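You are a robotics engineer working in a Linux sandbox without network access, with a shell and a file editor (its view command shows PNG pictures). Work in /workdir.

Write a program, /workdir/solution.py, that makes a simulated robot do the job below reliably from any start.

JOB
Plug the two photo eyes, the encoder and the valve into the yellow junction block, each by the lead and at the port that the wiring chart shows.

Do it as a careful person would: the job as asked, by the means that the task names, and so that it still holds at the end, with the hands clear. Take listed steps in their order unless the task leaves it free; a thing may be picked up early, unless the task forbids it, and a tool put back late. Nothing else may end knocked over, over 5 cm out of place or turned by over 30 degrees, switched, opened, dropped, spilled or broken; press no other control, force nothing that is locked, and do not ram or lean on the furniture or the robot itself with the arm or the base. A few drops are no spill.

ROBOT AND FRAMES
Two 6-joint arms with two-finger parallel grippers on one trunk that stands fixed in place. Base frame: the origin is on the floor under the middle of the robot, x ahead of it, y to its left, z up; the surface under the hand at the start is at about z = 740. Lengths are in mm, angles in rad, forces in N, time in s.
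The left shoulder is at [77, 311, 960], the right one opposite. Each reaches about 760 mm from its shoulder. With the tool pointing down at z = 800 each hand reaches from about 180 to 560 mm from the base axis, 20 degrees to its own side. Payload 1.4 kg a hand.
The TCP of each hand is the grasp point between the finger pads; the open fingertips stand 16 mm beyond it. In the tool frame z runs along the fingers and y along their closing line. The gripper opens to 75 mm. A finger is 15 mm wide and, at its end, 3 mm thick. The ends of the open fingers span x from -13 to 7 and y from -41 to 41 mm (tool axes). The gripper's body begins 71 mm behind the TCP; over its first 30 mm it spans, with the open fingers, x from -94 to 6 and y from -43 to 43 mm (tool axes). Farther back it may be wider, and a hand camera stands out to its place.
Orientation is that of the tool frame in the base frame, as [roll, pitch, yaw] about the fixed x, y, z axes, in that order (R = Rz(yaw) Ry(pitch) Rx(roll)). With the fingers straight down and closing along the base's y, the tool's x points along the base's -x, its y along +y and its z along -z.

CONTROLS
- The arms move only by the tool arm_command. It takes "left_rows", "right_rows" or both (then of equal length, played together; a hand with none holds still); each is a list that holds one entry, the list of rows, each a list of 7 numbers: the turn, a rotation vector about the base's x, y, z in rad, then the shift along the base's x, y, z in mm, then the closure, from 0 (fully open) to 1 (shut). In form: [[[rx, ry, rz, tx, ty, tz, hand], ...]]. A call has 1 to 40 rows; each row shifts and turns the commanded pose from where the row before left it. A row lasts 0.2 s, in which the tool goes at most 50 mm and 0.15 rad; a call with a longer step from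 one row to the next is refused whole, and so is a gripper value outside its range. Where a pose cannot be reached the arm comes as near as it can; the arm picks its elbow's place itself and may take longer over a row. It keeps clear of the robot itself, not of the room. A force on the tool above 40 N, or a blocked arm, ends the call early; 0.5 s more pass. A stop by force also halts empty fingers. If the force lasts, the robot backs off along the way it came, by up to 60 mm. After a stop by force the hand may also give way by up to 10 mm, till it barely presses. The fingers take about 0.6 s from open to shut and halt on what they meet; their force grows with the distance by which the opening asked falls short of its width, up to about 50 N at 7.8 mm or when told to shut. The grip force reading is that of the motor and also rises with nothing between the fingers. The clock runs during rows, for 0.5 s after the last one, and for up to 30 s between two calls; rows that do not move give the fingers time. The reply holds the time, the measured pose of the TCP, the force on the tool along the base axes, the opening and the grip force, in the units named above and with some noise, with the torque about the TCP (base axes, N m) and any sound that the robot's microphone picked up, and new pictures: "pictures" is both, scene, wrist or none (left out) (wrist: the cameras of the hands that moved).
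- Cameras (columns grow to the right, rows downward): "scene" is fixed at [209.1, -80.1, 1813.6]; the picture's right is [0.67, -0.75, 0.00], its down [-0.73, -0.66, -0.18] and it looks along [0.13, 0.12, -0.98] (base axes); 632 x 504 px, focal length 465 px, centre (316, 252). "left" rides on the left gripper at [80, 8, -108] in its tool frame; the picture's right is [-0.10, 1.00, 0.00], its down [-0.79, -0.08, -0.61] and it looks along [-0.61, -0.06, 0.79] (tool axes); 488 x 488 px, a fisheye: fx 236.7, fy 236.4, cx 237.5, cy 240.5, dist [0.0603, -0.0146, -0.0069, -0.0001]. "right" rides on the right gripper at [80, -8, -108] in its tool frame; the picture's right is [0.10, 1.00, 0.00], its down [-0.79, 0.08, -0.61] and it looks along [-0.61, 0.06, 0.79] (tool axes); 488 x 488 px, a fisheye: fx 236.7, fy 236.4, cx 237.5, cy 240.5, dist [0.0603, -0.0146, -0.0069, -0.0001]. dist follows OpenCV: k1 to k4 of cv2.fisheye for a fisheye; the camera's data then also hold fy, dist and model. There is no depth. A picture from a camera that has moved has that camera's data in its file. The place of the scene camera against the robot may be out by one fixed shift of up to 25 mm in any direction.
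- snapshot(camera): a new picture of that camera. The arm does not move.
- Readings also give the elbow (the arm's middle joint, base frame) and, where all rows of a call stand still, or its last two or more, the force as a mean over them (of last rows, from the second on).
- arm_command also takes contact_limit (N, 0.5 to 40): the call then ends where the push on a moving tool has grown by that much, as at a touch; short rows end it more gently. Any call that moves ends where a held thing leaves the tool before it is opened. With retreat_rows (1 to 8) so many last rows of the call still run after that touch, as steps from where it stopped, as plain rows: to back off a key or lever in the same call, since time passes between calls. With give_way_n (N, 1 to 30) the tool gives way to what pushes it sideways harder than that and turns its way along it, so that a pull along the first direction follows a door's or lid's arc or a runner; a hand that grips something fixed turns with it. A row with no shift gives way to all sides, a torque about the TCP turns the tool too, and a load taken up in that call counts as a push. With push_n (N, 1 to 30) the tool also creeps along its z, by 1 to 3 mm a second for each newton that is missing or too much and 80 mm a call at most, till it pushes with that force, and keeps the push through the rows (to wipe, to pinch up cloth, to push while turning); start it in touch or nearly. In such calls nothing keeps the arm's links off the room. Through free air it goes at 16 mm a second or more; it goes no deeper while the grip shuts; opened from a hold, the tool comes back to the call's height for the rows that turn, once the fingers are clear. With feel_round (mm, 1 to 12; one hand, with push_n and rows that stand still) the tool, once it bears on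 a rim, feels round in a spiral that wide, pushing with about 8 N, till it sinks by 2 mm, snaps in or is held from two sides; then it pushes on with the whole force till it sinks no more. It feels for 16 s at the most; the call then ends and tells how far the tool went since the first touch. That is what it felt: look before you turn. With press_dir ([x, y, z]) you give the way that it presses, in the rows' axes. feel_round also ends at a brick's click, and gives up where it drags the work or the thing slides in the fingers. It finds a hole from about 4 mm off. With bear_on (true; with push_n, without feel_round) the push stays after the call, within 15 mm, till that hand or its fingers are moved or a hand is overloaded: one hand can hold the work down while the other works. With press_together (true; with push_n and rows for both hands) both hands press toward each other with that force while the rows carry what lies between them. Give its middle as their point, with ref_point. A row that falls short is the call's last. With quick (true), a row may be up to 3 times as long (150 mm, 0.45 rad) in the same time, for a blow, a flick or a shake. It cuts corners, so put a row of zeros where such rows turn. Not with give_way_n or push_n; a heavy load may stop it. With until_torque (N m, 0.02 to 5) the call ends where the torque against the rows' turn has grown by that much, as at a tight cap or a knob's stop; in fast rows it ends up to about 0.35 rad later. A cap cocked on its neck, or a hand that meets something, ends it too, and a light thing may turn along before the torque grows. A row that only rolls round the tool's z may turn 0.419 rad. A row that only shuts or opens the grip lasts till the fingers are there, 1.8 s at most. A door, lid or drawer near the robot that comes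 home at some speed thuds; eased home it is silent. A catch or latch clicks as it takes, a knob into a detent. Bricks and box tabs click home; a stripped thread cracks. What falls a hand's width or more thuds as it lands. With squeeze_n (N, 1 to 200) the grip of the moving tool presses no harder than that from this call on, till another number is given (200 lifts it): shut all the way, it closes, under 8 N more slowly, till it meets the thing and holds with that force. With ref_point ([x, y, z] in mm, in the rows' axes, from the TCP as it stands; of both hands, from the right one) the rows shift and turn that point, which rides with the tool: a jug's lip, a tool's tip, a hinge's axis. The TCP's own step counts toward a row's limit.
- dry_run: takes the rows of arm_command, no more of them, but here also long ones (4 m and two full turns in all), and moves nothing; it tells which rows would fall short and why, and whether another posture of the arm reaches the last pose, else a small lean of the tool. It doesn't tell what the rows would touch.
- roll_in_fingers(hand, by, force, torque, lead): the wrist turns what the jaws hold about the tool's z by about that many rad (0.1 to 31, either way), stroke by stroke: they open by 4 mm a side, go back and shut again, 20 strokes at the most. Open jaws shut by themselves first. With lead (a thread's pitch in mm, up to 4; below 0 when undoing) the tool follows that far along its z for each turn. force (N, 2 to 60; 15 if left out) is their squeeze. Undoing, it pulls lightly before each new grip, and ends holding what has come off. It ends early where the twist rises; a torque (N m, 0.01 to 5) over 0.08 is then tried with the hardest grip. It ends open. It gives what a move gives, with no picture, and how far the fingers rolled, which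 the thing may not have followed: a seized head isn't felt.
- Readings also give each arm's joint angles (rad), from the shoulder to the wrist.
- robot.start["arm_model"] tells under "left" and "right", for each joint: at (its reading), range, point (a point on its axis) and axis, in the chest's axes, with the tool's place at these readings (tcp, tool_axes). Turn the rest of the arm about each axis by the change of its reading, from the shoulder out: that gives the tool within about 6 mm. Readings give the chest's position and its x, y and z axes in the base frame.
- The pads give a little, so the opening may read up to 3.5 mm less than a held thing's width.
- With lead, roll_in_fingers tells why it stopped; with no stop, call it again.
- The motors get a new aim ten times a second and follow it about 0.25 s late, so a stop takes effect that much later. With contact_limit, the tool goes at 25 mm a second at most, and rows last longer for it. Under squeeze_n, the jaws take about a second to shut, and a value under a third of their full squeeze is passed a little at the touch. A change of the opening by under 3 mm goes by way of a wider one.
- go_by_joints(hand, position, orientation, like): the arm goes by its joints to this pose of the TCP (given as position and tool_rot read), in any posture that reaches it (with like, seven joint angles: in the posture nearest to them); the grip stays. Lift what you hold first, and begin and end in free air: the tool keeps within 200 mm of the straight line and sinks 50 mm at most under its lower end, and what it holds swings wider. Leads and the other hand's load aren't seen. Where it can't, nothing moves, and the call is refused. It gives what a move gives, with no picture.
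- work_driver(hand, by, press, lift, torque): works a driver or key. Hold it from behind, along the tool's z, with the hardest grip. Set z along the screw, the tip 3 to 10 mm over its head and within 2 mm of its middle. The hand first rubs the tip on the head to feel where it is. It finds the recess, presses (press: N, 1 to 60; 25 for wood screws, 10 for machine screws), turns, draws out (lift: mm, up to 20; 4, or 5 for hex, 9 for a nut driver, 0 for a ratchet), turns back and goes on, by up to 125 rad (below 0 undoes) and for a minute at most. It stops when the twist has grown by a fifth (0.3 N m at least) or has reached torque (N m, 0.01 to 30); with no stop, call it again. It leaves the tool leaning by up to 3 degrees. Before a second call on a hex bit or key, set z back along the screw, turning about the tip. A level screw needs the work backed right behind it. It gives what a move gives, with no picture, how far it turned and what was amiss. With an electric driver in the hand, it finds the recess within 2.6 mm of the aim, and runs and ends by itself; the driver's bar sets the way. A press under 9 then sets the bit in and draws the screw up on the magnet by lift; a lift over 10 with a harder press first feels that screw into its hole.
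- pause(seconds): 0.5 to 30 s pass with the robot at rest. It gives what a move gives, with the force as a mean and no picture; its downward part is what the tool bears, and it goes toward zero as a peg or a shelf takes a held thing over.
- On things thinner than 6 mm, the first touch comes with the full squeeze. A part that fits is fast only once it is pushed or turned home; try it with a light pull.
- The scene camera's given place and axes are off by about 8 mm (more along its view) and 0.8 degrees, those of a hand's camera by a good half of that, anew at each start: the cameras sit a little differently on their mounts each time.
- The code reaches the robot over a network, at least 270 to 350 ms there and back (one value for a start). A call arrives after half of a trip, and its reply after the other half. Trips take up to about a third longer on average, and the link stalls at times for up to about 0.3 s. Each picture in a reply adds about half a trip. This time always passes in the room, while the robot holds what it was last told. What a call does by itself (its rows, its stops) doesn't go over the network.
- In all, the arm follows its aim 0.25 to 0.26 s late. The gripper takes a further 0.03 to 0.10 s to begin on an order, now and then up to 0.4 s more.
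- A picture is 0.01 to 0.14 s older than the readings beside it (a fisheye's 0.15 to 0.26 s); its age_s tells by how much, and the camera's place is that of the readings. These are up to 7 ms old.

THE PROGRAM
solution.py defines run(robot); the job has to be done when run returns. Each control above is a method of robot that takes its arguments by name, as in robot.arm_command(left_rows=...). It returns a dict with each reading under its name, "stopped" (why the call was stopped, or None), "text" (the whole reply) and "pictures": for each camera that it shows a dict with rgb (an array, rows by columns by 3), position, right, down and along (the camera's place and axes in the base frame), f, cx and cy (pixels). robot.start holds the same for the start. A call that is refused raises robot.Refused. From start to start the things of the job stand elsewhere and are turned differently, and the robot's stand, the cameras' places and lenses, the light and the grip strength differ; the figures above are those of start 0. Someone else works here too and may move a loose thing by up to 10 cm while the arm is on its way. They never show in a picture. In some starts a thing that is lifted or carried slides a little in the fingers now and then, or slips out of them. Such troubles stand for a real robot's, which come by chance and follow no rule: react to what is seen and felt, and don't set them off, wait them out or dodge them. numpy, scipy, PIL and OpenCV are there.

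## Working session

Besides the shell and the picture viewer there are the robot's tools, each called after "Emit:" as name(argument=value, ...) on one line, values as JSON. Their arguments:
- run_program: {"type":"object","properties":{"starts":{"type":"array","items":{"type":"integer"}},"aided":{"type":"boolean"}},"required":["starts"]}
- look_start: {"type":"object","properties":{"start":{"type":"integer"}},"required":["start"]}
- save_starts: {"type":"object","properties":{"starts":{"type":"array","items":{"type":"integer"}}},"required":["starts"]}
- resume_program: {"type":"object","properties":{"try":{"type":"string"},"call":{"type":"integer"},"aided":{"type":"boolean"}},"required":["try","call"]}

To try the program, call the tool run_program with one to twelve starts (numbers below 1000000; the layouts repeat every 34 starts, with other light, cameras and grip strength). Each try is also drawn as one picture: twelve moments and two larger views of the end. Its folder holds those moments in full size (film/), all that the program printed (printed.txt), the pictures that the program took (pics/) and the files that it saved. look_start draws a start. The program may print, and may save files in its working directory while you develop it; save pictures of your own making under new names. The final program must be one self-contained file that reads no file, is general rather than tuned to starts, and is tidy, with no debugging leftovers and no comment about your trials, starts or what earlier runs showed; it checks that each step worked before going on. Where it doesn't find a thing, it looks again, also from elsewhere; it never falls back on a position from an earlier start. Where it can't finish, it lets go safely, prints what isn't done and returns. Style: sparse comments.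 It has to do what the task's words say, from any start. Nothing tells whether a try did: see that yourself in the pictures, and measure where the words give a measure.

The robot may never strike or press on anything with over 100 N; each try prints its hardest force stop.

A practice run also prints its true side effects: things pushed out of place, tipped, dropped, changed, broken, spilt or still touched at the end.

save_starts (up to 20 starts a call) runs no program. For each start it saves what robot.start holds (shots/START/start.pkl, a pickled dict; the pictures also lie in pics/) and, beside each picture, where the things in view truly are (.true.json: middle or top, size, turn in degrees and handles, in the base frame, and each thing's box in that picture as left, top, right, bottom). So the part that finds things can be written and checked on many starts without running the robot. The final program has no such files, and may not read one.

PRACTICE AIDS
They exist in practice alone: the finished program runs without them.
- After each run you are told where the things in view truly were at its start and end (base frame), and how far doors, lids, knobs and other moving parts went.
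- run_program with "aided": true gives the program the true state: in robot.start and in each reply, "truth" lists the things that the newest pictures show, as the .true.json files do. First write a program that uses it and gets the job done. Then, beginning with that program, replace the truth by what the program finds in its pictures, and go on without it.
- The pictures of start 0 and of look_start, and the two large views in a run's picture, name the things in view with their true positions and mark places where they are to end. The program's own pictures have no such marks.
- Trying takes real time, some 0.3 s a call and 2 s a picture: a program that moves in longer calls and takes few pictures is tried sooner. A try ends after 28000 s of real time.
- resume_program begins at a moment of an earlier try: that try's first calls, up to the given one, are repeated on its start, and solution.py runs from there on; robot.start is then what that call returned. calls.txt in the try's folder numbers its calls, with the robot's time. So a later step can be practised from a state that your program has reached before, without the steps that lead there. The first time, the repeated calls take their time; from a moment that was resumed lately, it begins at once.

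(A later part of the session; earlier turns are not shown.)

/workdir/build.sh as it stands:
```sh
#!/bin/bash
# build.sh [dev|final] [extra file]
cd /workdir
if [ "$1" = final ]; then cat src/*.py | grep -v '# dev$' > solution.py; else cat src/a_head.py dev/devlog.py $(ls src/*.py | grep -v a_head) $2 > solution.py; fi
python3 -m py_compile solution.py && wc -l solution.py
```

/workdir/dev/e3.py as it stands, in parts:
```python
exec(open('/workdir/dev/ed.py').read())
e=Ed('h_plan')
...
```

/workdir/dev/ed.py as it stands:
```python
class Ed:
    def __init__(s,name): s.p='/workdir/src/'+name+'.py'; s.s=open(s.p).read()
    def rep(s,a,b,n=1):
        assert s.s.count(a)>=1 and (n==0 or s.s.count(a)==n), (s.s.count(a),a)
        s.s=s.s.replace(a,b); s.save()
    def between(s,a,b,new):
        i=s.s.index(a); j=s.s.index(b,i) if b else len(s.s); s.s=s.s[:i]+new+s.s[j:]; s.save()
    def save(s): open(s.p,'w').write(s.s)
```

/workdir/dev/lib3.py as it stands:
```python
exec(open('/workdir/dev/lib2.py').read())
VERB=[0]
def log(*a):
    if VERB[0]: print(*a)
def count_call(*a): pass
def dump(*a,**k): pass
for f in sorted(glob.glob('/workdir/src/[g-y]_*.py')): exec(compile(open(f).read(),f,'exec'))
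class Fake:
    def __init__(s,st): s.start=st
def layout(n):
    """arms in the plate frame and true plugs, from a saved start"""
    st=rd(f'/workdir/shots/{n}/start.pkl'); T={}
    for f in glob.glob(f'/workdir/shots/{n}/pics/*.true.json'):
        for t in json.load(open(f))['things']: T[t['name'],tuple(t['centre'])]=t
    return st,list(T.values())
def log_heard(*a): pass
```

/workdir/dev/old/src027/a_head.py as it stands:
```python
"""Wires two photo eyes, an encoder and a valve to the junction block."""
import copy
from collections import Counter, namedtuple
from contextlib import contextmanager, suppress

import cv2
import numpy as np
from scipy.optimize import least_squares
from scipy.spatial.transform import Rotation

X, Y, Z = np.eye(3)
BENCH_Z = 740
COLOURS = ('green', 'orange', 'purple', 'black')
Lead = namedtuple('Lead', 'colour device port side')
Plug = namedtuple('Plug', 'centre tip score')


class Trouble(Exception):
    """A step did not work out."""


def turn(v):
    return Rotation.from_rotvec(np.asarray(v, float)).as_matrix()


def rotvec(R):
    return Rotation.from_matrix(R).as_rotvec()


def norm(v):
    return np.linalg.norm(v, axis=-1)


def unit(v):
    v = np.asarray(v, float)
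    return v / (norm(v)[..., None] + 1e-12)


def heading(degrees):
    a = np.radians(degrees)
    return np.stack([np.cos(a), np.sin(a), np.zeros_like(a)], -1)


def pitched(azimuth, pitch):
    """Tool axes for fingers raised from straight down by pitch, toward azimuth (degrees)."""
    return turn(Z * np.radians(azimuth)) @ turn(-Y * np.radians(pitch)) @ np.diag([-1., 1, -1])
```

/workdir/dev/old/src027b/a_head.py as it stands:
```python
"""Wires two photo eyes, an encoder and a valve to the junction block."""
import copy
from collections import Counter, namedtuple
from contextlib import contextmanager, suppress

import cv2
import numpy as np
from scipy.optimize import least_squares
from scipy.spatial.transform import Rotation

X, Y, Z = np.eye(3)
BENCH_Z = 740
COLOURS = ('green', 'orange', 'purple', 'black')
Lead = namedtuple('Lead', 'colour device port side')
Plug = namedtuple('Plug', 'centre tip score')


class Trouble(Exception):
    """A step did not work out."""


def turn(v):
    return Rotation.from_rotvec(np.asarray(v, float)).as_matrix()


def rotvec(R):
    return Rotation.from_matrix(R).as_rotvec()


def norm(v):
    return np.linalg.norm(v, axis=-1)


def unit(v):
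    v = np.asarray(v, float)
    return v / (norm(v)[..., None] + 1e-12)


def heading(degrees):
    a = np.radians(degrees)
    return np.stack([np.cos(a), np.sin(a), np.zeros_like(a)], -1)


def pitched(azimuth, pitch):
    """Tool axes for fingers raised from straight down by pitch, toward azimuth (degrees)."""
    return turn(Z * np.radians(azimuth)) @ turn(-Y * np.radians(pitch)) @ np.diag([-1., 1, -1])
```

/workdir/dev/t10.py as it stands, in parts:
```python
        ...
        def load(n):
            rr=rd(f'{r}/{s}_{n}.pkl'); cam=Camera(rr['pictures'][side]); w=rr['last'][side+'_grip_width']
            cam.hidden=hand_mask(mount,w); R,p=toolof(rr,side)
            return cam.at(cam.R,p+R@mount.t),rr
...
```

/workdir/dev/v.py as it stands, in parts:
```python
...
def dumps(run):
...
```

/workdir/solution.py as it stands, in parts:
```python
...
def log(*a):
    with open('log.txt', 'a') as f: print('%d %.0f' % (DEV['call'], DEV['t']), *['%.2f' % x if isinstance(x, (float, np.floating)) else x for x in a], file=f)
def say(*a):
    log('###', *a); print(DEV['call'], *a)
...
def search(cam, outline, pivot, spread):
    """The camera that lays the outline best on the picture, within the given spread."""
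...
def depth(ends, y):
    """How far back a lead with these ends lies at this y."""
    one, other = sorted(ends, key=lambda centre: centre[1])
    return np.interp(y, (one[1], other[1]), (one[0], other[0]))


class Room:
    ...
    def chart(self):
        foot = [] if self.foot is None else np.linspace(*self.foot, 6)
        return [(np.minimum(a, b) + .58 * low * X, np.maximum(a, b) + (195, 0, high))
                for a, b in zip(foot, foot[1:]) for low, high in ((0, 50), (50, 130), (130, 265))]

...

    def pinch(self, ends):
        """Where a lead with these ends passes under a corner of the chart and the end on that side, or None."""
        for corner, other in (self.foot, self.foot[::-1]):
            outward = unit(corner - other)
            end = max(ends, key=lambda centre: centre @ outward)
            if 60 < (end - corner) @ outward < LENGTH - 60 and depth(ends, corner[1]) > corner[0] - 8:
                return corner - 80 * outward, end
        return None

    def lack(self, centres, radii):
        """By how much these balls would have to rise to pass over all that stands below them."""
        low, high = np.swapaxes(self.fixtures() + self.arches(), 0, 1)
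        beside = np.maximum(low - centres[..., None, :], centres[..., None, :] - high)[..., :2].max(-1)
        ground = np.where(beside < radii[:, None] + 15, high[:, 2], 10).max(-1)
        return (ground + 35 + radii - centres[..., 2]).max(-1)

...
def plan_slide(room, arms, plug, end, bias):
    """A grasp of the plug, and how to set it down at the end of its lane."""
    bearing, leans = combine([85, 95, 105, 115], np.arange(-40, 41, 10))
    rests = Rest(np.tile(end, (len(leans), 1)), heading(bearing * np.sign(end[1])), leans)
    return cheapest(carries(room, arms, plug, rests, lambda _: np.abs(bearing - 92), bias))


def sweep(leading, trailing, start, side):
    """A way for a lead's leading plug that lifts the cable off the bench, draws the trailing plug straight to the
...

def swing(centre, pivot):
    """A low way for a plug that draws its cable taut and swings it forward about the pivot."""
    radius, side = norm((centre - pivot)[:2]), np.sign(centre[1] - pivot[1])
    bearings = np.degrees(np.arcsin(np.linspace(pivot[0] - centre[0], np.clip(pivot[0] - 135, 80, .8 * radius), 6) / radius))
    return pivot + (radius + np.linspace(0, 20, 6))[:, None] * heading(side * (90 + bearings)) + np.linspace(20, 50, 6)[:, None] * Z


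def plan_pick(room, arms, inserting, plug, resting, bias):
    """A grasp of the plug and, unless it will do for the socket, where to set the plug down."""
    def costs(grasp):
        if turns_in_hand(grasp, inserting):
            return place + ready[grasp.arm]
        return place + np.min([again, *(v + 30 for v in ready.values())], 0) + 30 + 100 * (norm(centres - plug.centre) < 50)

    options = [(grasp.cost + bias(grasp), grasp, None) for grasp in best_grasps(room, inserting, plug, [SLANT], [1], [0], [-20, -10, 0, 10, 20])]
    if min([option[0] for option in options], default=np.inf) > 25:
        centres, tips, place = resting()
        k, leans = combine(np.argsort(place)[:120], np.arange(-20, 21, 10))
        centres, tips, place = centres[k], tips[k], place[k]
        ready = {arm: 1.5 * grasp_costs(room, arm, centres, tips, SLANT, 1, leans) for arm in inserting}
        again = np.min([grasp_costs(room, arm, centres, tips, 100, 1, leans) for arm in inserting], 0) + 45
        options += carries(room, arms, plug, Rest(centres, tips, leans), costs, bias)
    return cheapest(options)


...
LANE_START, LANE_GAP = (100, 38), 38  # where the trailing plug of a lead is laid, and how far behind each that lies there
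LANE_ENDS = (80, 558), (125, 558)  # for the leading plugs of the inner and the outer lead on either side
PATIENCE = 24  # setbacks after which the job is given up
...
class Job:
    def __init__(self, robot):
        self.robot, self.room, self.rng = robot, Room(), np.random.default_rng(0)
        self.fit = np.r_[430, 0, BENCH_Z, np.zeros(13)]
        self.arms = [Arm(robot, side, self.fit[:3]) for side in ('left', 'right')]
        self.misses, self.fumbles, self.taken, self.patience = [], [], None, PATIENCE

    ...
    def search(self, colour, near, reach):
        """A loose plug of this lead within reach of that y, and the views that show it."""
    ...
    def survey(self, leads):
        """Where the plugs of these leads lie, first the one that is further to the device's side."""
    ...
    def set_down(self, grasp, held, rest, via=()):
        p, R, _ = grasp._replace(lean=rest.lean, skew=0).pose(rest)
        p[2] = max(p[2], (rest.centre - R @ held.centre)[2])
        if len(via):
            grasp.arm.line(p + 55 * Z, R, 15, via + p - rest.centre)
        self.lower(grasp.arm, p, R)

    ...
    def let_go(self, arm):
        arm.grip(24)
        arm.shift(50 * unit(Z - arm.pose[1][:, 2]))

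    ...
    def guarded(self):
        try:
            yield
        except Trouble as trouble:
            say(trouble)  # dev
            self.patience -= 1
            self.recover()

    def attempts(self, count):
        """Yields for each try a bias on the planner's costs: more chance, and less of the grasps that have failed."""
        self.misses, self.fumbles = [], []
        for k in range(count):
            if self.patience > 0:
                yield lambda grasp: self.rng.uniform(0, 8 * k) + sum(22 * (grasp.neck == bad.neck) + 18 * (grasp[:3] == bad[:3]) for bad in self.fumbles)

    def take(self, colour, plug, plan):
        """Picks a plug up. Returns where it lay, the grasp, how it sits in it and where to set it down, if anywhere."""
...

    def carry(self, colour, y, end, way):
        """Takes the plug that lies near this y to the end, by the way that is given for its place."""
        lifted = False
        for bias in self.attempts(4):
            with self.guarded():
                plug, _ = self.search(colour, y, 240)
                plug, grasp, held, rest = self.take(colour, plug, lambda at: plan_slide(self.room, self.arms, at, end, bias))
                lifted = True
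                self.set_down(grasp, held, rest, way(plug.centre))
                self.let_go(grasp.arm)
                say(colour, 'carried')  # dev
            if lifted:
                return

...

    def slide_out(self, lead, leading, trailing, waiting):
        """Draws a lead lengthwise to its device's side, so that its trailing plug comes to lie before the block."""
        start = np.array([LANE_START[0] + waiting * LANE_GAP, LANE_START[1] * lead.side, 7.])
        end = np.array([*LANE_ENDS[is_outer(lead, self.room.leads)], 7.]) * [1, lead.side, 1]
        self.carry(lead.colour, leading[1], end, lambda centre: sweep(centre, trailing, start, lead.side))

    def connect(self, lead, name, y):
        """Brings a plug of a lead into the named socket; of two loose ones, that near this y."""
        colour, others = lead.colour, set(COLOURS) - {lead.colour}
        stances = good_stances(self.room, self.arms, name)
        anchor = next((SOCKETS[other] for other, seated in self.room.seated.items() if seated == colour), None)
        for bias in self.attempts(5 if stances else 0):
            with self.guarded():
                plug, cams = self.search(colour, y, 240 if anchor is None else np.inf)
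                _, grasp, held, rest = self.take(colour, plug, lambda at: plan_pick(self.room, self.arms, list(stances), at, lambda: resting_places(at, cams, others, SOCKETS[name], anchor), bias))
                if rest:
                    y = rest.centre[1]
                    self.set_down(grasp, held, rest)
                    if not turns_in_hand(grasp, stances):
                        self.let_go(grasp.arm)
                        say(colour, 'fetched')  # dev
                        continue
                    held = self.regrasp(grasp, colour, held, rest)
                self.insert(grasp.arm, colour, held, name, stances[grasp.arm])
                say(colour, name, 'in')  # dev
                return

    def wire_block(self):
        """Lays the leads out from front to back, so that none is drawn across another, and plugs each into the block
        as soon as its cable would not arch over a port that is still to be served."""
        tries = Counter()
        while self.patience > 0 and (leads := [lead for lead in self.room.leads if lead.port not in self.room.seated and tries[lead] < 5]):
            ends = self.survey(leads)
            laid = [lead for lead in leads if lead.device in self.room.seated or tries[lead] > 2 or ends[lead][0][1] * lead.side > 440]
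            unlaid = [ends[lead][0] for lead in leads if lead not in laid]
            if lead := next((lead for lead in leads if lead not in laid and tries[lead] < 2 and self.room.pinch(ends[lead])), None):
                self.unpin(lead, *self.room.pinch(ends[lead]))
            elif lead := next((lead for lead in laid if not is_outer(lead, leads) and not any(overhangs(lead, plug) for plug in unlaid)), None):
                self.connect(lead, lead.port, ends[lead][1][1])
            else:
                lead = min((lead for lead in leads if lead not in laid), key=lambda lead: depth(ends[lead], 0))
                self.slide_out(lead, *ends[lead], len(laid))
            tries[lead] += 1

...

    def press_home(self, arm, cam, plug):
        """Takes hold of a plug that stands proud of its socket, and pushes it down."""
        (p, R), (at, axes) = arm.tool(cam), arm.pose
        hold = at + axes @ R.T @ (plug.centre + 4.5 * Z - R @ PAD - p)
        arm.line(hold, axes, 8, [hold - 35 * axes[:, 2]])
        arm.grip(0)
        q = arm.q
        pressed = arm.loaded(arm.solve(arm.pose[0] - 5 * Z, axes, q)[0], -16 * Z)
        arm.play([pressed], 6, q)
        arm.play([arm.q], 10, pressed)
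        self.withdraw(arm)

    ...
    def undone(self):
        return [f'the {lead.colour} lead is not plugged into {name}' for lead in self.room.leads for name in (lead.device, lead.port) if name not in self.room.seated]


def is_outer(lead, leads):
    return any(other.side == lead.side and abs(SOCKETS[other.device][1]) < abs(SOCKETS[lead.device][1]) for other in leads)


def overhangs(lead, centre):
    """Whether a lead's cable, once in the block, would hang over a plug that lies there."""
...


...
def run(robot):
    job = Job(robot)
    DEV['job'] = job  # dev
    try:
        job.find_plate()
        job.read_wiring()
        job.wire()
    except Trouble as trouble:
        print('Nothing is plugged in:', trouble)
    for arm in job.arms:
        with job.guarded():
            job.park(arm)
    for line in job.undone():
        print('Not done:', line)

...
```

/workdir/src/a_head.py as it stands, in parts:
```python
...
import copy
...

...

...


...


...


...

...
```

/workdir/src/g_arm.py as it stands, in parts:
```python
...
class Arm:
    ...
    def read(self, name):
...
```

View /workdir/view/a.png

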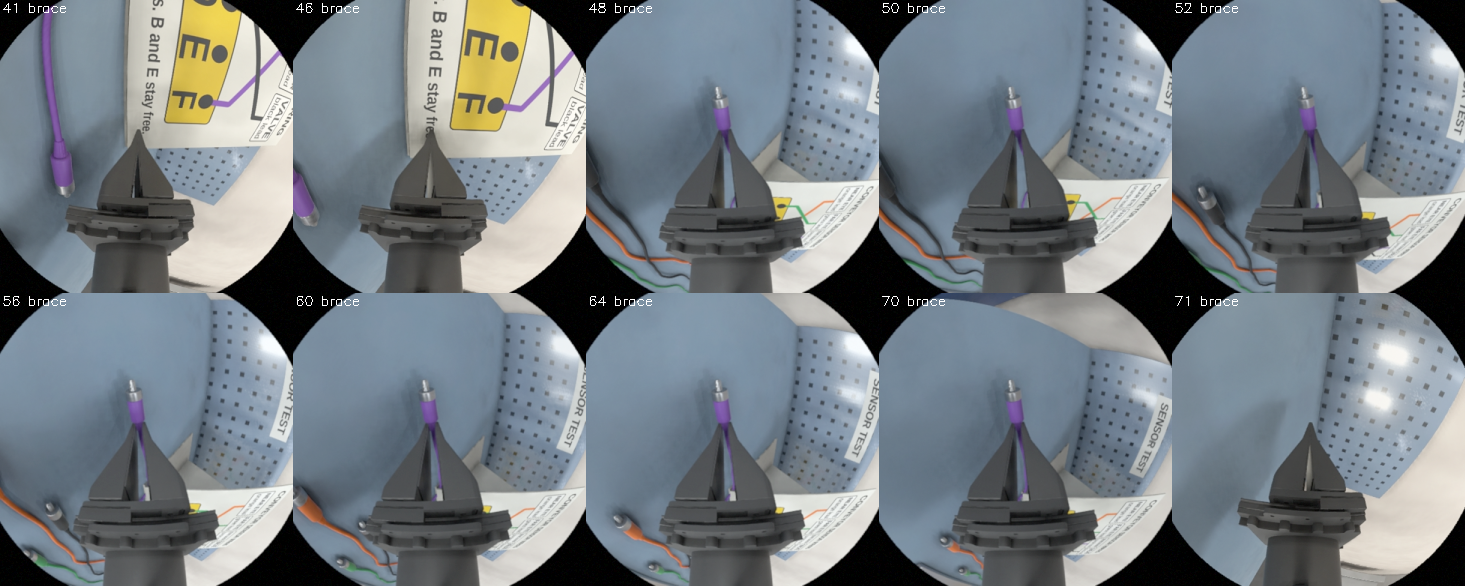

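```bash
cd /workdir
cat > dev/t67.py <<'E'
exec(open('/workdir/dev/v.py').read().split("if __name__")[0])
L=pickle.load(open('/workdir/dev/layouts.pkl','rb')); seen={}
for run in sorted(glob.glob('/workdir/runs/0[23]*_start*')):
    n=int(run.split('start')[-1])%34
    if n in seen or not os.path.exists(run+'/dumps.pkl'): continue
    for d in dumps(run)[:40]:
        for t in d['truth'] or []:
            if 'chart' in t['name']: seen.setdefault(n,t)
for n in sorted(L):
    P=sorted(L[n]['plugs']['purple'],key=lambda p:p[1]); o=L[n]['plate']
    if n not in seen: print(n,'? purple x',[int(p[0]-o[0]) for p in P], 'y',[int(p[1]-o[1]) for p in P]); continue
    c=seen[n]; yaw=np.radians(c['yaw']+90); back=np.array([np.cos(yaw),np.sin(yaw)]); al=np.array([-back[1],back[0]]); mid=np.array(c['centre'][:2])-96.5*back
    cs=[mid-210*al,mid+210*al]
    print(n,'behind corner',[round(np.interp(k[1],[P[0][1],P[1][1]],[P[0][0],P[1][0]])-k[0]) if P[0][1]-25<k[1]<P[1][1]+25 else None for k in cs],'plug behind foot',[round((p[:2]-mid)@back) for p in P],'beyond',[round(abs((p[:2]-mid)@al)-210) for p in P])
E
python3 dev/t67.py
```

```text
0 behind corner [None, -79] plug behind foot [-77, -80] beyond [-49, 148]
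1 ? purple x [310, 226] y [-308, 204]
2 behind corner [-56, None] plug behind foot [-27, -104] beyond [194, -100]
3 behind corner [-57, -70] plug behind foot [-57, -73] beyond [-4, 103]
4 behind corner [-39, None] plug behind foot [-38, -42] beyond [158, -58]
5 behind corner [-47, -25] plug behind foot [-49, -22] beyond [36, 62]
6 behind corner [-75, None] plug behind foot [-96, -39] beyond [187, -90]
7 behind corner [-73, None] plug behind foot [-96, -48] beyond [245, -148]
8 ? purple x [264, 230] y [-276, 241]
9 behind corner [-114, None] plug behind foot [-100, -164] beyond [103, -15]
10 ? purple x [221, 171] y [-225, 281]
11 ? purple x [238, 244] y [-376, 143]
12 behind corner [12, None] plug behind foot [46, -83] beyond [131, -52]
13 ? purple x [307, 216] y [-292, 219]
14 ? purple x [193, 254] y [-253, 262]
15 ? purple x [210, 263] y [-160, 356]
16 ? purple x [234, 277] y [-175, 342]
17 behind corner [-121, None] plug behind foot [-160, -64] beyond [210, -120]
18 ? purple x [302, 216] y [-357, 154]
19 ? purple x [268, 212] y [-290, 226]
20 ? purple x [253, 218] y [-417, 101]
22 ? purple x [255, 232] y [-175, 337]
23 behind corner [None, 27] plug behind foot [-91, 71] beyond [-60, 129]
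24 ? purple x [242, 238] y [-334, 185]
25 behind corner [-101, -68] plug behind foot [-110, -66] beyond [123, -25]
26 behind corner [18, None] plug behind foot [57, -72] beyond [150, -68]
27 behind corner [-83, None] plug behind foot [-91, -62] beyond [132, -34]
28 behind corner [-62, None] plug behind foot [-54, -68] beyond [276, -176]
29 behind corner [-102, -34] plug behind foot [-106, -25] beyond [32, 56]
30 behind corner [-120, None] plug behind foot [-128, -96] beyond [125, -36]
31 ? purple x [210, 228] y [-346, 172]
32 behind corner [-129, None] plug behind foot [-173, -75] beyond [228, -140]
33 ? purple x [228, 252] y [-265, 253]
```

```bash
cd /workdir; cat > /tmp/e4.py <<'E'
exec(open('dev/ed.py').read())
e=Ed('h_plan')
e.between("    def pinch(self, ends):","    def lack(",'''    def pins(self, ends):
        """Whether a lead with these ends runs through a corner of the chart."""
        one, other = sorted(centre[1] for centre in ends)
        log('pins', [round(depth(ends, y) - x) for x, y, _ in self.foot if one + 60 < y < other - 60])  # dev
        return any(one + 60 < y < other - 60 and depth(ends, y) > x for x, y, _ in self.foot)

''')
e.between("def swing(centre, pivot):","def plan_pick","")
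e=Ed('j_job')
e.between("    def carry(self, colour","    def connect(",'''    def slide_out(self, lead, leading, trailing, waiting):
        """Draws a lead lengthwise to its device's side, so that its trailing plug comes to lie before the block."""
        start = np.array([LANE_START[0] + waiting * LANE_GAP, LANE_START[1] * lead.side, 7.])
        end = np.array([*LANE_ENDS[is_outer(lead, self.room.leads)], 7.]) * [1, lead.side, 1]
        lifted = False
        for bias in self.attempts(4):
            with self.guarded():
                plug, _ = self.search(lead.colour, leading[1], 240)
                plug, grasp, held, rest = self.take(lead.colour, plug, lambda at: plan_slide(self.room, self.arms, at, end, bias))
                lifted = True
                self.set_down(grasp, held, rest, sweep(plug.centre, trailing, start, lead.side))
                self.let_go(grasp.arm)
                say(lead.colour, 'carried')  # dev
            if lifted:
                return

''')
e.between("        tries = Counter()\n","    def press_home",'''        tries, self.pinned = Counter(), []
        while self.patience > 0 and (leads := [lead for lead in self.room.leads if lead.port not in self.room.seated and tries[lead] < 5 and lead not in self.pinned]):
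            ends = self.survey(leads)
            laid = [lead for lead in leads if lead.device in self.room.seated or tries[lead] > 2 or ends[lead][0][1] * lead.side > 440]
            unlaid = [lead for lead in leads if lead not in laid]
            ready = [lead for lead in laid if not is_outer(lead, leads) and not any(overhangs(lead, ends[other][0]) for other in unlaid)]
            lead = ready[0] if ready else min(unlaid, key=lambda lead: depth(ends[lead], 0))
            tries[lead] += 1
            if ready:
                self.connect(lead, lead.port, ends[lead][1][1])
            elif self.room.pins(ends[lead]):
                self.pinned.append(lead)
            else:
                self.slide_out(lead, *ends[lead], len(laid))

    def wire_devices(self):
        for lead in sorted(self.room.leads, key=lambda lead: is_outer(lead, self.room.leads)):
            if lead.device not in self.room.seated and lead not in self.pinned:
                self.connect(lead, lead.device, 440 * lead.side)

''')
e.rep("self.misses, self.fumbles, self.taken, self.patience = [], [], None, PATIENCE","self.misses, self.fumbles, self.pinned, self.taken, self.patience = [], [], [], None, PATIENCE")
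e.rep("""    for line in job.undone():""","""    for lead in job.pinned:
        print(f'The {lead.colour} lead is caught in the wiring chart, and would drag it out of place.')
    for line in job.undone():""")
E
python3 /tmp/e4.py; ./build.sh dev; cp -r src dev/old/src030; cp solution.py dev/old/solution030.py
```

```text
1636 solution.py
```

Emit:
run_program(starts=[1,5,6,8,10,11,13,15,16,18,19,22], aided=true)

```text
start 1: the program ran to its end; ended at 1321 s after 581 calls; force stops 0; side effects: none; picture: runs/030_start1/film.png
truly, at the start (base frame, mm): orange lead middle [638.0, 30.0, 743.0]; orange plug middle [632.0, 290.0, 747.0], turned -179.0 degrees; orange plug middle [644.0, -229.0, 747.0], turned 2.0 degrees; green lead middle [545.0, -28.0, 743.0]; green plug middle [547.0, 232.0, 747.0], turned 179.0 degrees; green plug middle [543.0, -288.0, 747.0], turned 179.0 degrees; purple lead middle [706.0, -54.0, 743.0]; purple plug middle [664.0, 203.0, 747.0], turned -171.0 degrees; purple plug middle [748.0, -310.0, 747.0], turned 10.0 degrees; black lead middle [584.0, 66.0, 743.0]; black plug middle [590.0, 326.0, 747.0], turned 178.0 degrees; black plug middle [578.0, -194.0, 747.0], turned 178.0 degrees
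truly, at the end (base frame, mm): orange lead middle [506.0, 169.0, 897.0]; orange plug middle [450.0, 295.0, 808.0], turned 43.0 degrees; orange plug middle [450.0, 19.0, 795.0], turned 177.0 degrees; green lead middle [513.0, 164.0, 909.0]; green plug middle [451.0, 200.0, 808.0], turned 60.0 degrees; green plug middle [450.0, 95.0, 795.0], turned 174.0 degrees; purple lead middle [516.0, -163.0, 922.0]; purple plug middle [450.0, -95.0, 795.0], turned -10.0 degrees; purple plug middle [460.0, -200.0, 825.0], turned 172.0 degrees; black lead middle [502.0, -165.0, 910.0]; black plug middle [450.0, -19.0, 795.0], turned -3.0 degrees; black plug middle [466.0, -296.0, 807.0], turned -176.0 degrees
52 green carried
102 green A in
142 black carried
181 orange carried
231 orange C in
272 purple carried
326 purple F in
376 black D in
427 green far eye in
469 purple encoder in
512 orange near eye in
553 black valve in

start 5: the program ran to its end; ended at 977 s after 380 calls; force stops 0; side effects: test orange lead a on the floor; test orange lead b on the floor; picture: runs/030_start5/film.png
truly, at the start (base frame, mm): orange lead middle [678.0, 32.0, 744.0]; orange plug middle [619.0, 281.0, 746.0], turned 27.0 degrees; orange plug middle [692.0, -227.0, 747.0], turned -178.0 degrees; green lead middle [600.0, -43.0, 743.0]; green plug middle [593.0, 216.0, 747.0], turned -179.0 degrees; green plug middle [607.0, -303.0, 747.0], turned -179.0 degrees; purple lead middle [744.0, 6.0, 743.0]; purple plug middle [725.0, 265.0, 747.0], turned -176.0 degrees; purple plug middle [762.0, -253.0, 747.0], turned 4.0 degrees; black lead middle [658.0, 107.0, 743.0]; black plug middle [682.0, 366.0, 747.0], turned -4.0 degrees; black plug middle [634.0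, -151.0, 747.0], turned 174.0 degrees
truly, at the end (base frame, mm): green lead middle [551.0, 283.0, 794.0]; green plug middle [566.0, 524.0, 747.0], turned -2.0 degrees; green plug middle [500.0, 95.0, 795.0], turned -167.0 degrees; purple lead middle [748.0, 6.0, 743.0]; purple plug middle [725.0, 265.0, 747.0], turned -176.0 degrees; purple plug middle [762.0, -253.0, 747.0], turned -177.0 degrees; black lead middle [624.0, -299.0, 743.0]; black plug middle [605.0, -42.0, 747.0], turned 5.0 degrees; black plug middle [613.0, -555.0, 748.0], turned -30.0 degrees
54 green carried
93 black carried
131 orange carried
181 green A in
204 another cable lies across the orange plug
245 the orange plug has sprung away
261 no loose orange plug is to be seen
275 no loose orange plug is to be seen
289 no loose orange plug is to be seen
311 no loose orange plug is to be seen
325 no loose orange plug is to be seen
339 no loose orange plug is to be seen
353 no loose orange plug is to be seen
376 no loose orange plug is to be seen
Not done: the orange lead is not plugged into near eye
Not done: the orange lead is not plugged into C
Not done: the green lead is not plugged into far eye
Not done: the purple lead is not plugged into encoder
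Not done: the purple lead is not plugged into F
Not done: the black lead is not plugged into valve
Not done: the black lead is not plugged into D

start 6: the program ran to its end; ended at 1548 s after 669 calls; force stops 0; side effects: none; picture: runs/030_start6/film.png
truly, at the start (base frame, mm): orange lead middle [692.0, 0.0, 743.0]; orange plug middle [691.0, 260.0, 747.0], turned 180.0 degrees; orange plug middle [692.0, -259.0, 747.0], turned 1.0 degrees; green lead middle [636.0, -98.0, 743.0]; green plug middle [592.0, 156.0, 747.0], turned 8.0 degrees; green plug middle [681.0, -351.0, 747.0], turned 7.0 degrees; purple lead middle [719.0, -209.0, 743.0]; purple plug middle [729.0, 50.0, 747.0], turned 177.0 degrees; purple plug middle [709.0, -469.0, 747.0], turned -2.0 degrees; black lead middle [624.0, -131.0, 744.0]; black plug middle [663.0, 122.0, 747.0], turned -174.0 degrees; black plug middle [614.0, -386.0, 746.0], turned 10.0 degrees
truly, at the end (base frame, mm): orange lead middle [557.0, 63.0, 896.0]; orange plug middle [500.0, 195.0, 808.0], turned 21.0 degrees; orange plug middle [500.0, -82.0, 795.0], turned -161.0 degrees; green lead middle [569.0, 60.0, 907.0]; green plug middle [501.0, 100.0, 807.0], turned 22.0 degrees; green plug middle [501.0, -5.0, 796.0], turned -160.0 degrees; purple lead middle [577.0, -267.0, 910.0]; purple plug middle [500.0, -195.0, 795.0], turned -22.0 degrees; purple plug middle [510.0, -300.0, 825.0], turned -157.0 degrees; black lead middle [563.0, -265.0, 895.0]; black plug middle [500.0, -119.0, 795.0], turned -170.0 degrees; black plug middle [517.0, -395.0, 807.0], turned -59.0 degrees
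54 green carried
104 green A in
144 black carried
181 orange carried
219 orange fetched
282 orange C in
321 purple carried
375 purple F in
412 black fetched
451 black D in
502 green far eye in
548 purple encoder in
589 orange near eye in
600 the right arm stopped in row 8 (right hand): the force on the tool changed by as much as was asked; the commanded pose now lies on the row's line, as far along as the tool got
643 black valve in

start 8: the program ran to its end; ended at 1396 s after 601 calls; force stops 0; side effects: none; picture: runs/030_start8/film.png
truly, at the start (base frame, mm): orange lead middle [649.0, -103.0, 743.0]; orange plug middle [633.0, 156.0, 747.0], turned -176.0 degrees; orange plug middle [673.0, -360.0, 747.0], turned 9.0 degrees; green lead middle [538.0, 1.0, 743.0]; green plug middle [542.0, 261.0, 747.0], turned 179.0 degrees; green plug middle [534.0, -258.0, 747.0], turned 179.0 degrees; purple lead middle [680.0, -23.0, 743.0]; purple plug middle [673.0, 237.0, 747.0], turned 180.0 degrees; purple plug middle [707.0, -281.0, 747.0], turned 11.0 degrees; black lead middle [579.0, 3.0, 743.0]; black plug middle [573.0, 262.0, 747.0], turned -179.0 degrees; black plug middle [585.0, -257.0, 747.0], turned -179.0 degrees
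truly, at the end (base frame, mm): orange lead middle [506.0, 171.0, 896.0]; orange plug middle [450.0, 295.0, 808.0], turned 57.0 degrees; orange plug middle [450.0, 19.0, 795.0], turned 178.0 degrees; green lead middle [512.0, 167.0, 909.0]; green plug middle [450.0, 200.0, 807.0], turned 64.0 degrees; green plug middle [450.0, 95.0, 795.0], turned 175.0 degrees; purple lead middle [515.0, -162.0, 924.0]; purple plug middle [450.0, -95.0, 795.0], turned -16.0 degrees; purple plug middle [460.0, -200.0, 825.0], turned 178.0 degrees; black lead middle [511.0, -166.0, 903.0]; black plug middle [450.0, -19.0, 795.0], turned 9.0 degrees; black plug middle [467.0, -296.0, 808.0], turned 161.0 degrees
53 green carried
101 green A in
141 black carried
180 orange carried
230 orange C in
271 purple carried
323 purple F in
375 black D in
427 green far eye in
468 purple encoder in
508 orange near eye in
573 black valve in

start 10: the program ran to its end; ended at 1396 s after 595 calls; force stops 0; side effects: none; picture: runs/030_start10/film.png
truly, at the start (base frame, mm): orange lead middle [652.0, 99.0, 744.0]; orange plug middle [678.0, 357.0, 747.0], turned -3.0 degrees; orange plug middle [606.0, -156.0, 747.0], turned 173.0 degrees; green lead middle [533.0, -29.0, 743.0]; green plug middle [538.0, 231.0, 747.0], turned 178.0 degrees; green plug middle [529.0, -289.0, 747.0], turned 179.0 degrees; purple lead middle [627.0, 101.0, 743.0]; purple plug middle [603.0, 355.0, 747.0], turned -1.0 degrees; purple plug middle [653.0, -152.0, 747.0], turned -7.0 degrees; black lead middle [577.0, 17.0, 743.0]; black plug middle [572.0, 277.0, 747.0], turned 180.0 degrees; black plug middle [583.0, -242.0, 747.0], turned -179.0 degrees
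truly, at the end (base frame, mm): orange lead middle [506.0, 168.0, 897.0]; orange plug middle [450.0, 295.0, 807.0], turned 38.0 degrees; orange plug middle [450.0, 19.0, 795.0], turned -164.0 degrees; green lead middle [515.0, 164.0, 908.0]; green plug middle [450.0, 200.0, 807.0], turned 51.0 degrees; green plug middle [450.0, 95.0, 795.0], turned 176.0 degrees; purple lead middle [513.0, -162.0, 925.0]; purple plug middle [450.0, -95.0, 795.0], turned -3.0 degrees; purple plug middle [460.0, -200.0, 825.0], turned 157.0 degrees; black lead middle [504.0, -167.0, 906.0]; black plug middle [450.0, -19.0, 795.0], turned 6.0 degrees; black plug middle [466.0, -296.0, 807.0], turned 157.0 degrees
52 green carried
102 green A in
142 black carried
180 orange carried
230 orange C in
271 purple carried
321 purple F in
371 black D in
422 green far eye in
464 purple encoder in
505 orange near eye in
568 black valve in

start 11: the program ran to its end; ended at 1382 s after 598 calls; force stops 0; side effects: none; picture: runs/030_start11/film.png
truly, at the start (base frame, mm): orange lead middle [583.0, 45.0, 743.0]; orange plug middle [578.0, 304.0, 747.0], turned 178.0 degrees; orange plug middle [586.0, -215.0, 747.0], turned -2.0 degrees; green lead middle [496.0, -36.0, 743.0]; green plug middle [506.0, 223.0, 747.0], turned 177.0 degrees; green plug middle [486.0, -296.0, 747.0], turned 177.0 degrees; purple lead middle [630.0, -236.0, 743.0]; purple plug middle [633.0, 24.0, 747.0], turned 179.0 degrees; purple plug middle [627.0, -496.0, 747.0], turned 0.0 degrees; black lead middle [553.0, -67.0, 744.0]; black plug middle [614.0, 180.0, 746.0], turned -21.0 degrees; black plug middle [544.0, -323.0, 747.0], turned 178.0 degrees
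truly, at the end (base frame, mm): orange lead middle [457.0, 71.0, 894.0]; orange plug middle [400.0, 195.0, 807.0], turned 43.0 degrees; orange plug middle [401.0, -81.0, 796.0], turned -139.0 degrees; green lead middle [469.0, 58.0, 904.0]; green plug middle [400.0, 100.0, 807.0], turned 31.0 degrees; green plug middle [400.0, -5.0, 795.0], turned 180.0 degrees; purple lead middle [466.0, -271.0, 920.0]; purple plug middle [400.0, -195.0, 795.0], turned -37.0 degrees; purple plug middle [410.0, -300.0, 825.0], turned 160.0 degrees; black lead middle [460.0, -263.0, 904.0]; black plug middle [400.0, -119.0, 795.0], turned -1.0 degrees; black plug middle [416.0, -395.0, 807.0], turned -164.0 degrees
54 green carried
102 green A in
143 black carried
182 orange carried
232 orange C in
273 purple carried
334 purple F in
384 black D in
441 green far eye in
483 purple encoder in
525 orange near eye in
567 black valve in

start 13: the program ran to its end; ended at 1412 s after 592 calls; force stops 0; side effects: none; picture: runs/030_start13/film.png
truly, at the start (base frame, mm): orange lead middle [519.0, 49.0, 743.0]; orange plug middle [526.0, 309.0, 747.0], turned 178.0 degrees; orange plug middle [512.0, -211.0, 747.0], turned -1.0 degrees; green lead middle [442.0, -34.0, 743.0]; green plug middle [447.0, 226.0, 747.0], turned 178.0 degrees; green plug middle [437.0, -294.0, 747.0], turned 178.0 degrees; purple lead middle [603.0, -86.0, 743.0]; purple plug middle [558.0, 170.0, 747.0], turned -170.0 degrees; purple plug middle [649.0, -342.0, 747.0], turned 10.0 degrees; black lead middle [493.0, -20.0, 743.0]; black plug middle [491.0, 239.0, 747.0], turned 179.0 degrees; black plug middle [496.0, -280.0, 747.0], turned -180.0 degrees
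truly, at the end (base frame, mm): orange lead middle [409.0, 122.0, 891.0]; orange plug middle [350.0, 245.0, 807.0], turned 102.0 degrees; orange plug middle [350.0, -31.0, 795.0], turned 140.0 degrees; green lead middle [413.0, 126.0, 901.0]; green plug middle [350.0, 150.0, 807.0], turned 120.0 degrees; green plug middle [350.0, 45.0, 796.0], turned 123.0 degrees; purple lead middle [423.0, -225.0, 911.0]; purple plug middle [350.0, -145.0, 795.0], turned -50.0 degrees; purple plug middle [360.0, -250.0, 826.0], turned 163.0 degrees; black lead middle [403.0, -206.0, 908.0]; black plug middle [350.0, -69.0, 795.0], turned 60.0 degrees; black plug middle [366.0, -345.0, 807.0], turned -163.0 degrees
54 green carried
101 green A in
141 black carried
179 orange carried
229 orange C in
270 purple carried
320 purple F in
370 black D in
425 green far eye in
466 purple encoder in
510 orange near eye in
556 black valve in

start 15: the program ran to its end; ended at 1391 s after 615 calls; force stops 0; side effects: none; picture: runs/030_start15/film.png
truly, at the start (base frame, mm): orange lead middle [629.0, 22.0, 743.0]; orange plug middle [636.0, 282.0, 747.0], turned 178.0 degrees; orange plug middle [623.0, -237.0, 747.0], turned -1.0 degrees; green lead middle [574.0, -76.0, 743.0]; green plug middle [543.0, 178.0, 747.0], turned -12.0 degrees; green plug middle [591.0, -332.0, 747.0], turned -7.0 degrees; purple lead middle [675.0, 104.0, 743.0]; purple plug middle [702.0, 362.0, 747.0], turned 174.0 degrees; purple plug middle [649.0, -155.0, 747.0], turned -5.0 degrees; black lead middle [572.0, 31.0, 744.0]; black plug middle [551.0, 288.0, 747.0], turned 179.0 degrees; black plug middle [588.0, -227.0, 746.0], turned -8.0 degrees
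truly, at the end (base frame, mm): orange lead middle [509.0, 167.0, 895.0]; orange plug middle [451.0, 295.0, 807.0], turned 23.0 degrees; orange plug middle [451.0, 19.0, 795.0], turned -159.0 degrees; green lead middle [516.0, 170.0, 904.0]; green plug middle [450.0, 200.0, 808.0], turned 67.0 degrees; green plug middle [450.0, 95.0, 795.0], turned 177.0 degrees; purple lead middle [519.0, -164.0, 921.0]; purple plug middle [450.0, -95.0, 796.0], turned -2.0 degrees; purple plug middle [460.0, -201.0, 826.0], turned 155.0 degrees; black lead middle [513.0, -166.0, 900.0]; black plug middle [450.0, -19.0, 796.0], turned 6.0 degrees; black plug middle [467.0, -295.0, 807.0], turned 158.0 degrees
54 green carried
117 green A in
157 black carried
195 orange carried
245 orange C in
285 purple carried
338 purple F in
390 black D in
441 green far eye in
482 purple encoder in
525 orange near eye in
588 black valve in

start 16: the program ran to its end; ended at 51 s after 15 calls; force stops 0; side effects: none; picture: runs/030_start16/film.png
truly, at the start (base frame, mm): orange lead middle [640.0, 86.0, 743.0]; orange plug middle [601.0, 342.0, 747.0], turned 8.0 degrees; orange plug middle [680.0, -170.0, 747.0], turned 9.0 degrees; green lead middle [589.0, 5.0, 743.0]; green plug middle [586.0, 264.0, 747.0], turned 179.0 degrees; green plug middle [592.0, -255.0, 747.0], turned -180.0 degrees; purple lead middle [748.0, 79.0, 743.0]; purple plug middle [770.0, 338.0, 747.0], turned 175.0 degrees; purple plug middle [727.0, -180.0, 747.0], turned -4.0 degrees; black lead middle [649.0, -28.0, 744.0]; black plug middle [663.0, 231.0, 747.0], turned -178.0 degrees; black plug middle [642.0, -287.0, 746.0], turned 0.0 degrees
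truly, at the end (base frame, mm): orange lead middle [640.0, 86.0, 743.0]; orange plug middle [601.0, 342.0, 747.0], turned 8.0 degrees; orange plug middle [680.0, -170.0, 747.0], turned 9.0 degrees; green lead middle [589.0, 5.0, 743.0]; green plug middle [586.0, 264.0, 747.0], turned 179.0 degrees; green plug middle [592.0, -255.0, 747.0], turned -180.0 degrees; purple lead middle [748.0, 79.0, 743.0]; purple plug middle [770.0, 338.0, 747.0], turned 175.0 degrees; purple plug middle [727.0, -180.0, 747.0], turned -4.0 degrees; black lead middle [649.0, -28.0, 744.0]; black plug middle [663.0, 231.0, 747.0], turned -178.0 degrees; black plug middle [642.0, -287.0, 746.0], turned 0.0 degrees
Nothing is plugged in: the right arm stopped in row 12 (right hand): the arm was blocked; the commanded pose is now the measured one

start 18: the program ran to its end; ended at 1382 s after 589 calls; force stops 0; side effects: none; picture: runs/030_start18/film.png
truly, at the start (base frame, mm): orange lead middle [639.0, 91.0, 743.0]; orange plug middle [630.0, 351.0, 747.0], turned -178.0 degrees; orange plug middle [648.0, -168.0, 747.0], turned 2.0 degrees; green lead middle [568.0, 89.0, 743.0]; green plug middle [593.0, 348.0, 747.0], turned 174.0 degrees; green plug middle [543.0, -169.0, 747.0], turned 174.0 degrees; purple lead middle [698.0, -101.0, 743.0]; purple plug middle [655.0, 155.0, 747.0], turned -171.0 degrees; purple plug middle [741.0, -357.0, 747.0], turned 10.0 degrees; black lead middle [577.0, -53.0, 743.0]; black plug middle [598.0, 205.0, 747.0], turned 175.0 degrees; black plug middle [556.0, -312.0, 747.0], turned 175.0 degrees
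truly, at the end (base frame, mm): orange lead middle [507.0, 169.0, 897.0]; orange plug middle [450.0, 295.0, 808.0], turned 45.0 degrees; orange plug middle [450.0, 19.0, 795.0], turned -179.0 degrees; green lead middle [513.0, 161.0, 910.0]; green plug middle [450.0, 200.0, 807.0], turned 41.0 degrees; green plug middle [450.0, 95.0, 795.0], turned -172.0 degrees; purple lead middle [519.0, -170.0, 917.0]; purple plug middle [450.0, -95.0, 795.0], turned -13.0 degrees; purple plug middle [460.0, -200.0, 825.0], turned 158.0 degrees; black lead middle [510.0, -164.0, 904.0]; black plug middle [451.0, -19.0, 795.0], turned 20.0 degrees; black plug middle [466.0, -295.0, 808.0], turned 157.0 degrees
54 green carried
102 green A in
143 black carried
182 orange carried
234 orange C in
274 purple carried
324 purple F in
374 black D in
425 green far eye in
467 purple encoder in
507 orange near eye in
562 black valve in

start 19: the program ran to its end; ended at 1336 s after 587 calls; force stops 0; side effects: none; picture: runs/030_start19/film.png
truly, at the start (base frame, mm): orange lead middle [669.0, 73.0, 743.0]; orange plug middle [672.0, 331.0, 747.0], turned -171.0 degrees; orange plug middle [631.0, -183.0, 747.0], turned 171.0 degrees; green lead middle [595.0, -46.0, 743.0]; green plug middle [606.0, 214.0, 747.0], turned 177.0 degrees; green plug middle [584.0, -305.0, 747.0], turned 177.0 degrees; purple lead middle [733.0, -32.0, 743.0]; purple plug middle [705.0, 227.0, 747.0], turned -174.0 degrees; purple plug middle [761.0, -290.0, 747.0], turned 7.0 degrees; black lead middle [671.0, -29.0, 747.0]; black plug middle [646.0, 229.0, 747.0], turned -176.0 degrees; black plug middle [699.0, -288.0, 746.0], turned 1.0 degrees
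truly, at the end (base frame, mm): orange lead middle [556.0, 167.0, 898.0]; orange plug middle [500.0, 295.0, 807.0], turned 21.0 degrees; orange plug middle [500.0, 19.0, 795.0], turned -170.0 degrees; green lead middle [563.0, 162.0, 909.0]; green plug middle [500.0, 200.0, 807.0], turned 39.0 degrees; green plug middle [500.0, 95.0, 795.0], turned -170.0 degrees; purple lead middle [567.0, -164.0, 921.0]; purple plug middle [500.0, -95.0, 795.0], turned -27.0 degrees; purple plug middle [510.0, -200.0, 825.0], turned -177.0 degrees; black lead middle [552.0, -161.0, 905.0]; black plug middle [500.0, -19.0, 795.0], turned 179.0 degrees; black plug middle [516.0, -295.0, 808.0], turned -9.0 degrees
53 green carried
105 green A in
144 orange carried
193 orange C in
234 black carried
274 purple carried
324 purple F in
378 black D in
430 green far eye in
475 purple encoder in
519 orange near eye in
560 black valve in

start 22: the program ran to its end; ended at 1367 s after 578 calls; force stops 0; side effects: none; picture: runs/030_start22/film.png
truly, at the start (base frame, mm): orange lead middle [726.0, -39.0, 744.0]; orange plug middle [788.0, 212.0, 747.0], turned 165.0 degrees; orange plug middle [680.0, -293.0, 747.0], turned -10.0 degrees; green lead middle [603.0, -5.0, 743.0]; green plug middle [596.0, 254.0, 747.0], turned -179.0 degrees; green plug middle [610.0, -265.0, 747.0], turned -179.0 degrees; purple lead middle [731.0, 79.0, 743.0]; purple plug middle [726.0, 335.0, 747.0], turned -2.0 degrees; purple plug middle [749.0, -178.0, 747.0], turned -2.0 degrees; black lead middle [635.0, 73.0, 743.0]; black plug middle [638.0, 333.0, 747.0], turned 179.0 degrees; black plug middle [632.0, -187.0, 747.0], turned 179.0 degrees
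truly, at the end (base frame, mm): orange lead middle [558.0, 167.0, 896.0]; orange plug middle [500.0, 295.0, 807.0], turned 8.0 degrees; orange plug middle [500.0, 19.0, 795.0], turned -160.0 degrees; green lead middle [566.0, 160.0, 906.0]; green plug middle [500.0, 200.0, 807.0], turned 35.0 degrees; green plug middle [500.0, 95.0, 795.0], turned -170.0 degrees; purple lead middle [569.0, -174.0, 916.0]; purple plug middle [500.0, -95.0, 796.0], turned -23.0 degrees; purple plug middle [510.0, -201.0, 825.0], turned 160.0 degrees; black lead middle [560.0, -164.0, 904.0]; black plug middle [500.0, -19.0, 795.0], turned -16.0 degrees; black plug middle [516.0, -295.0, 807.0], turned -158.0 degrees
54 green carried
102 green A in
143 black carried
183 purple carried
230 purple F in
282 black D in
321 orange carried
373 orange C in
426 green far eye in
469 purple encoder in
511 orange near eye in
552 black valve in
```

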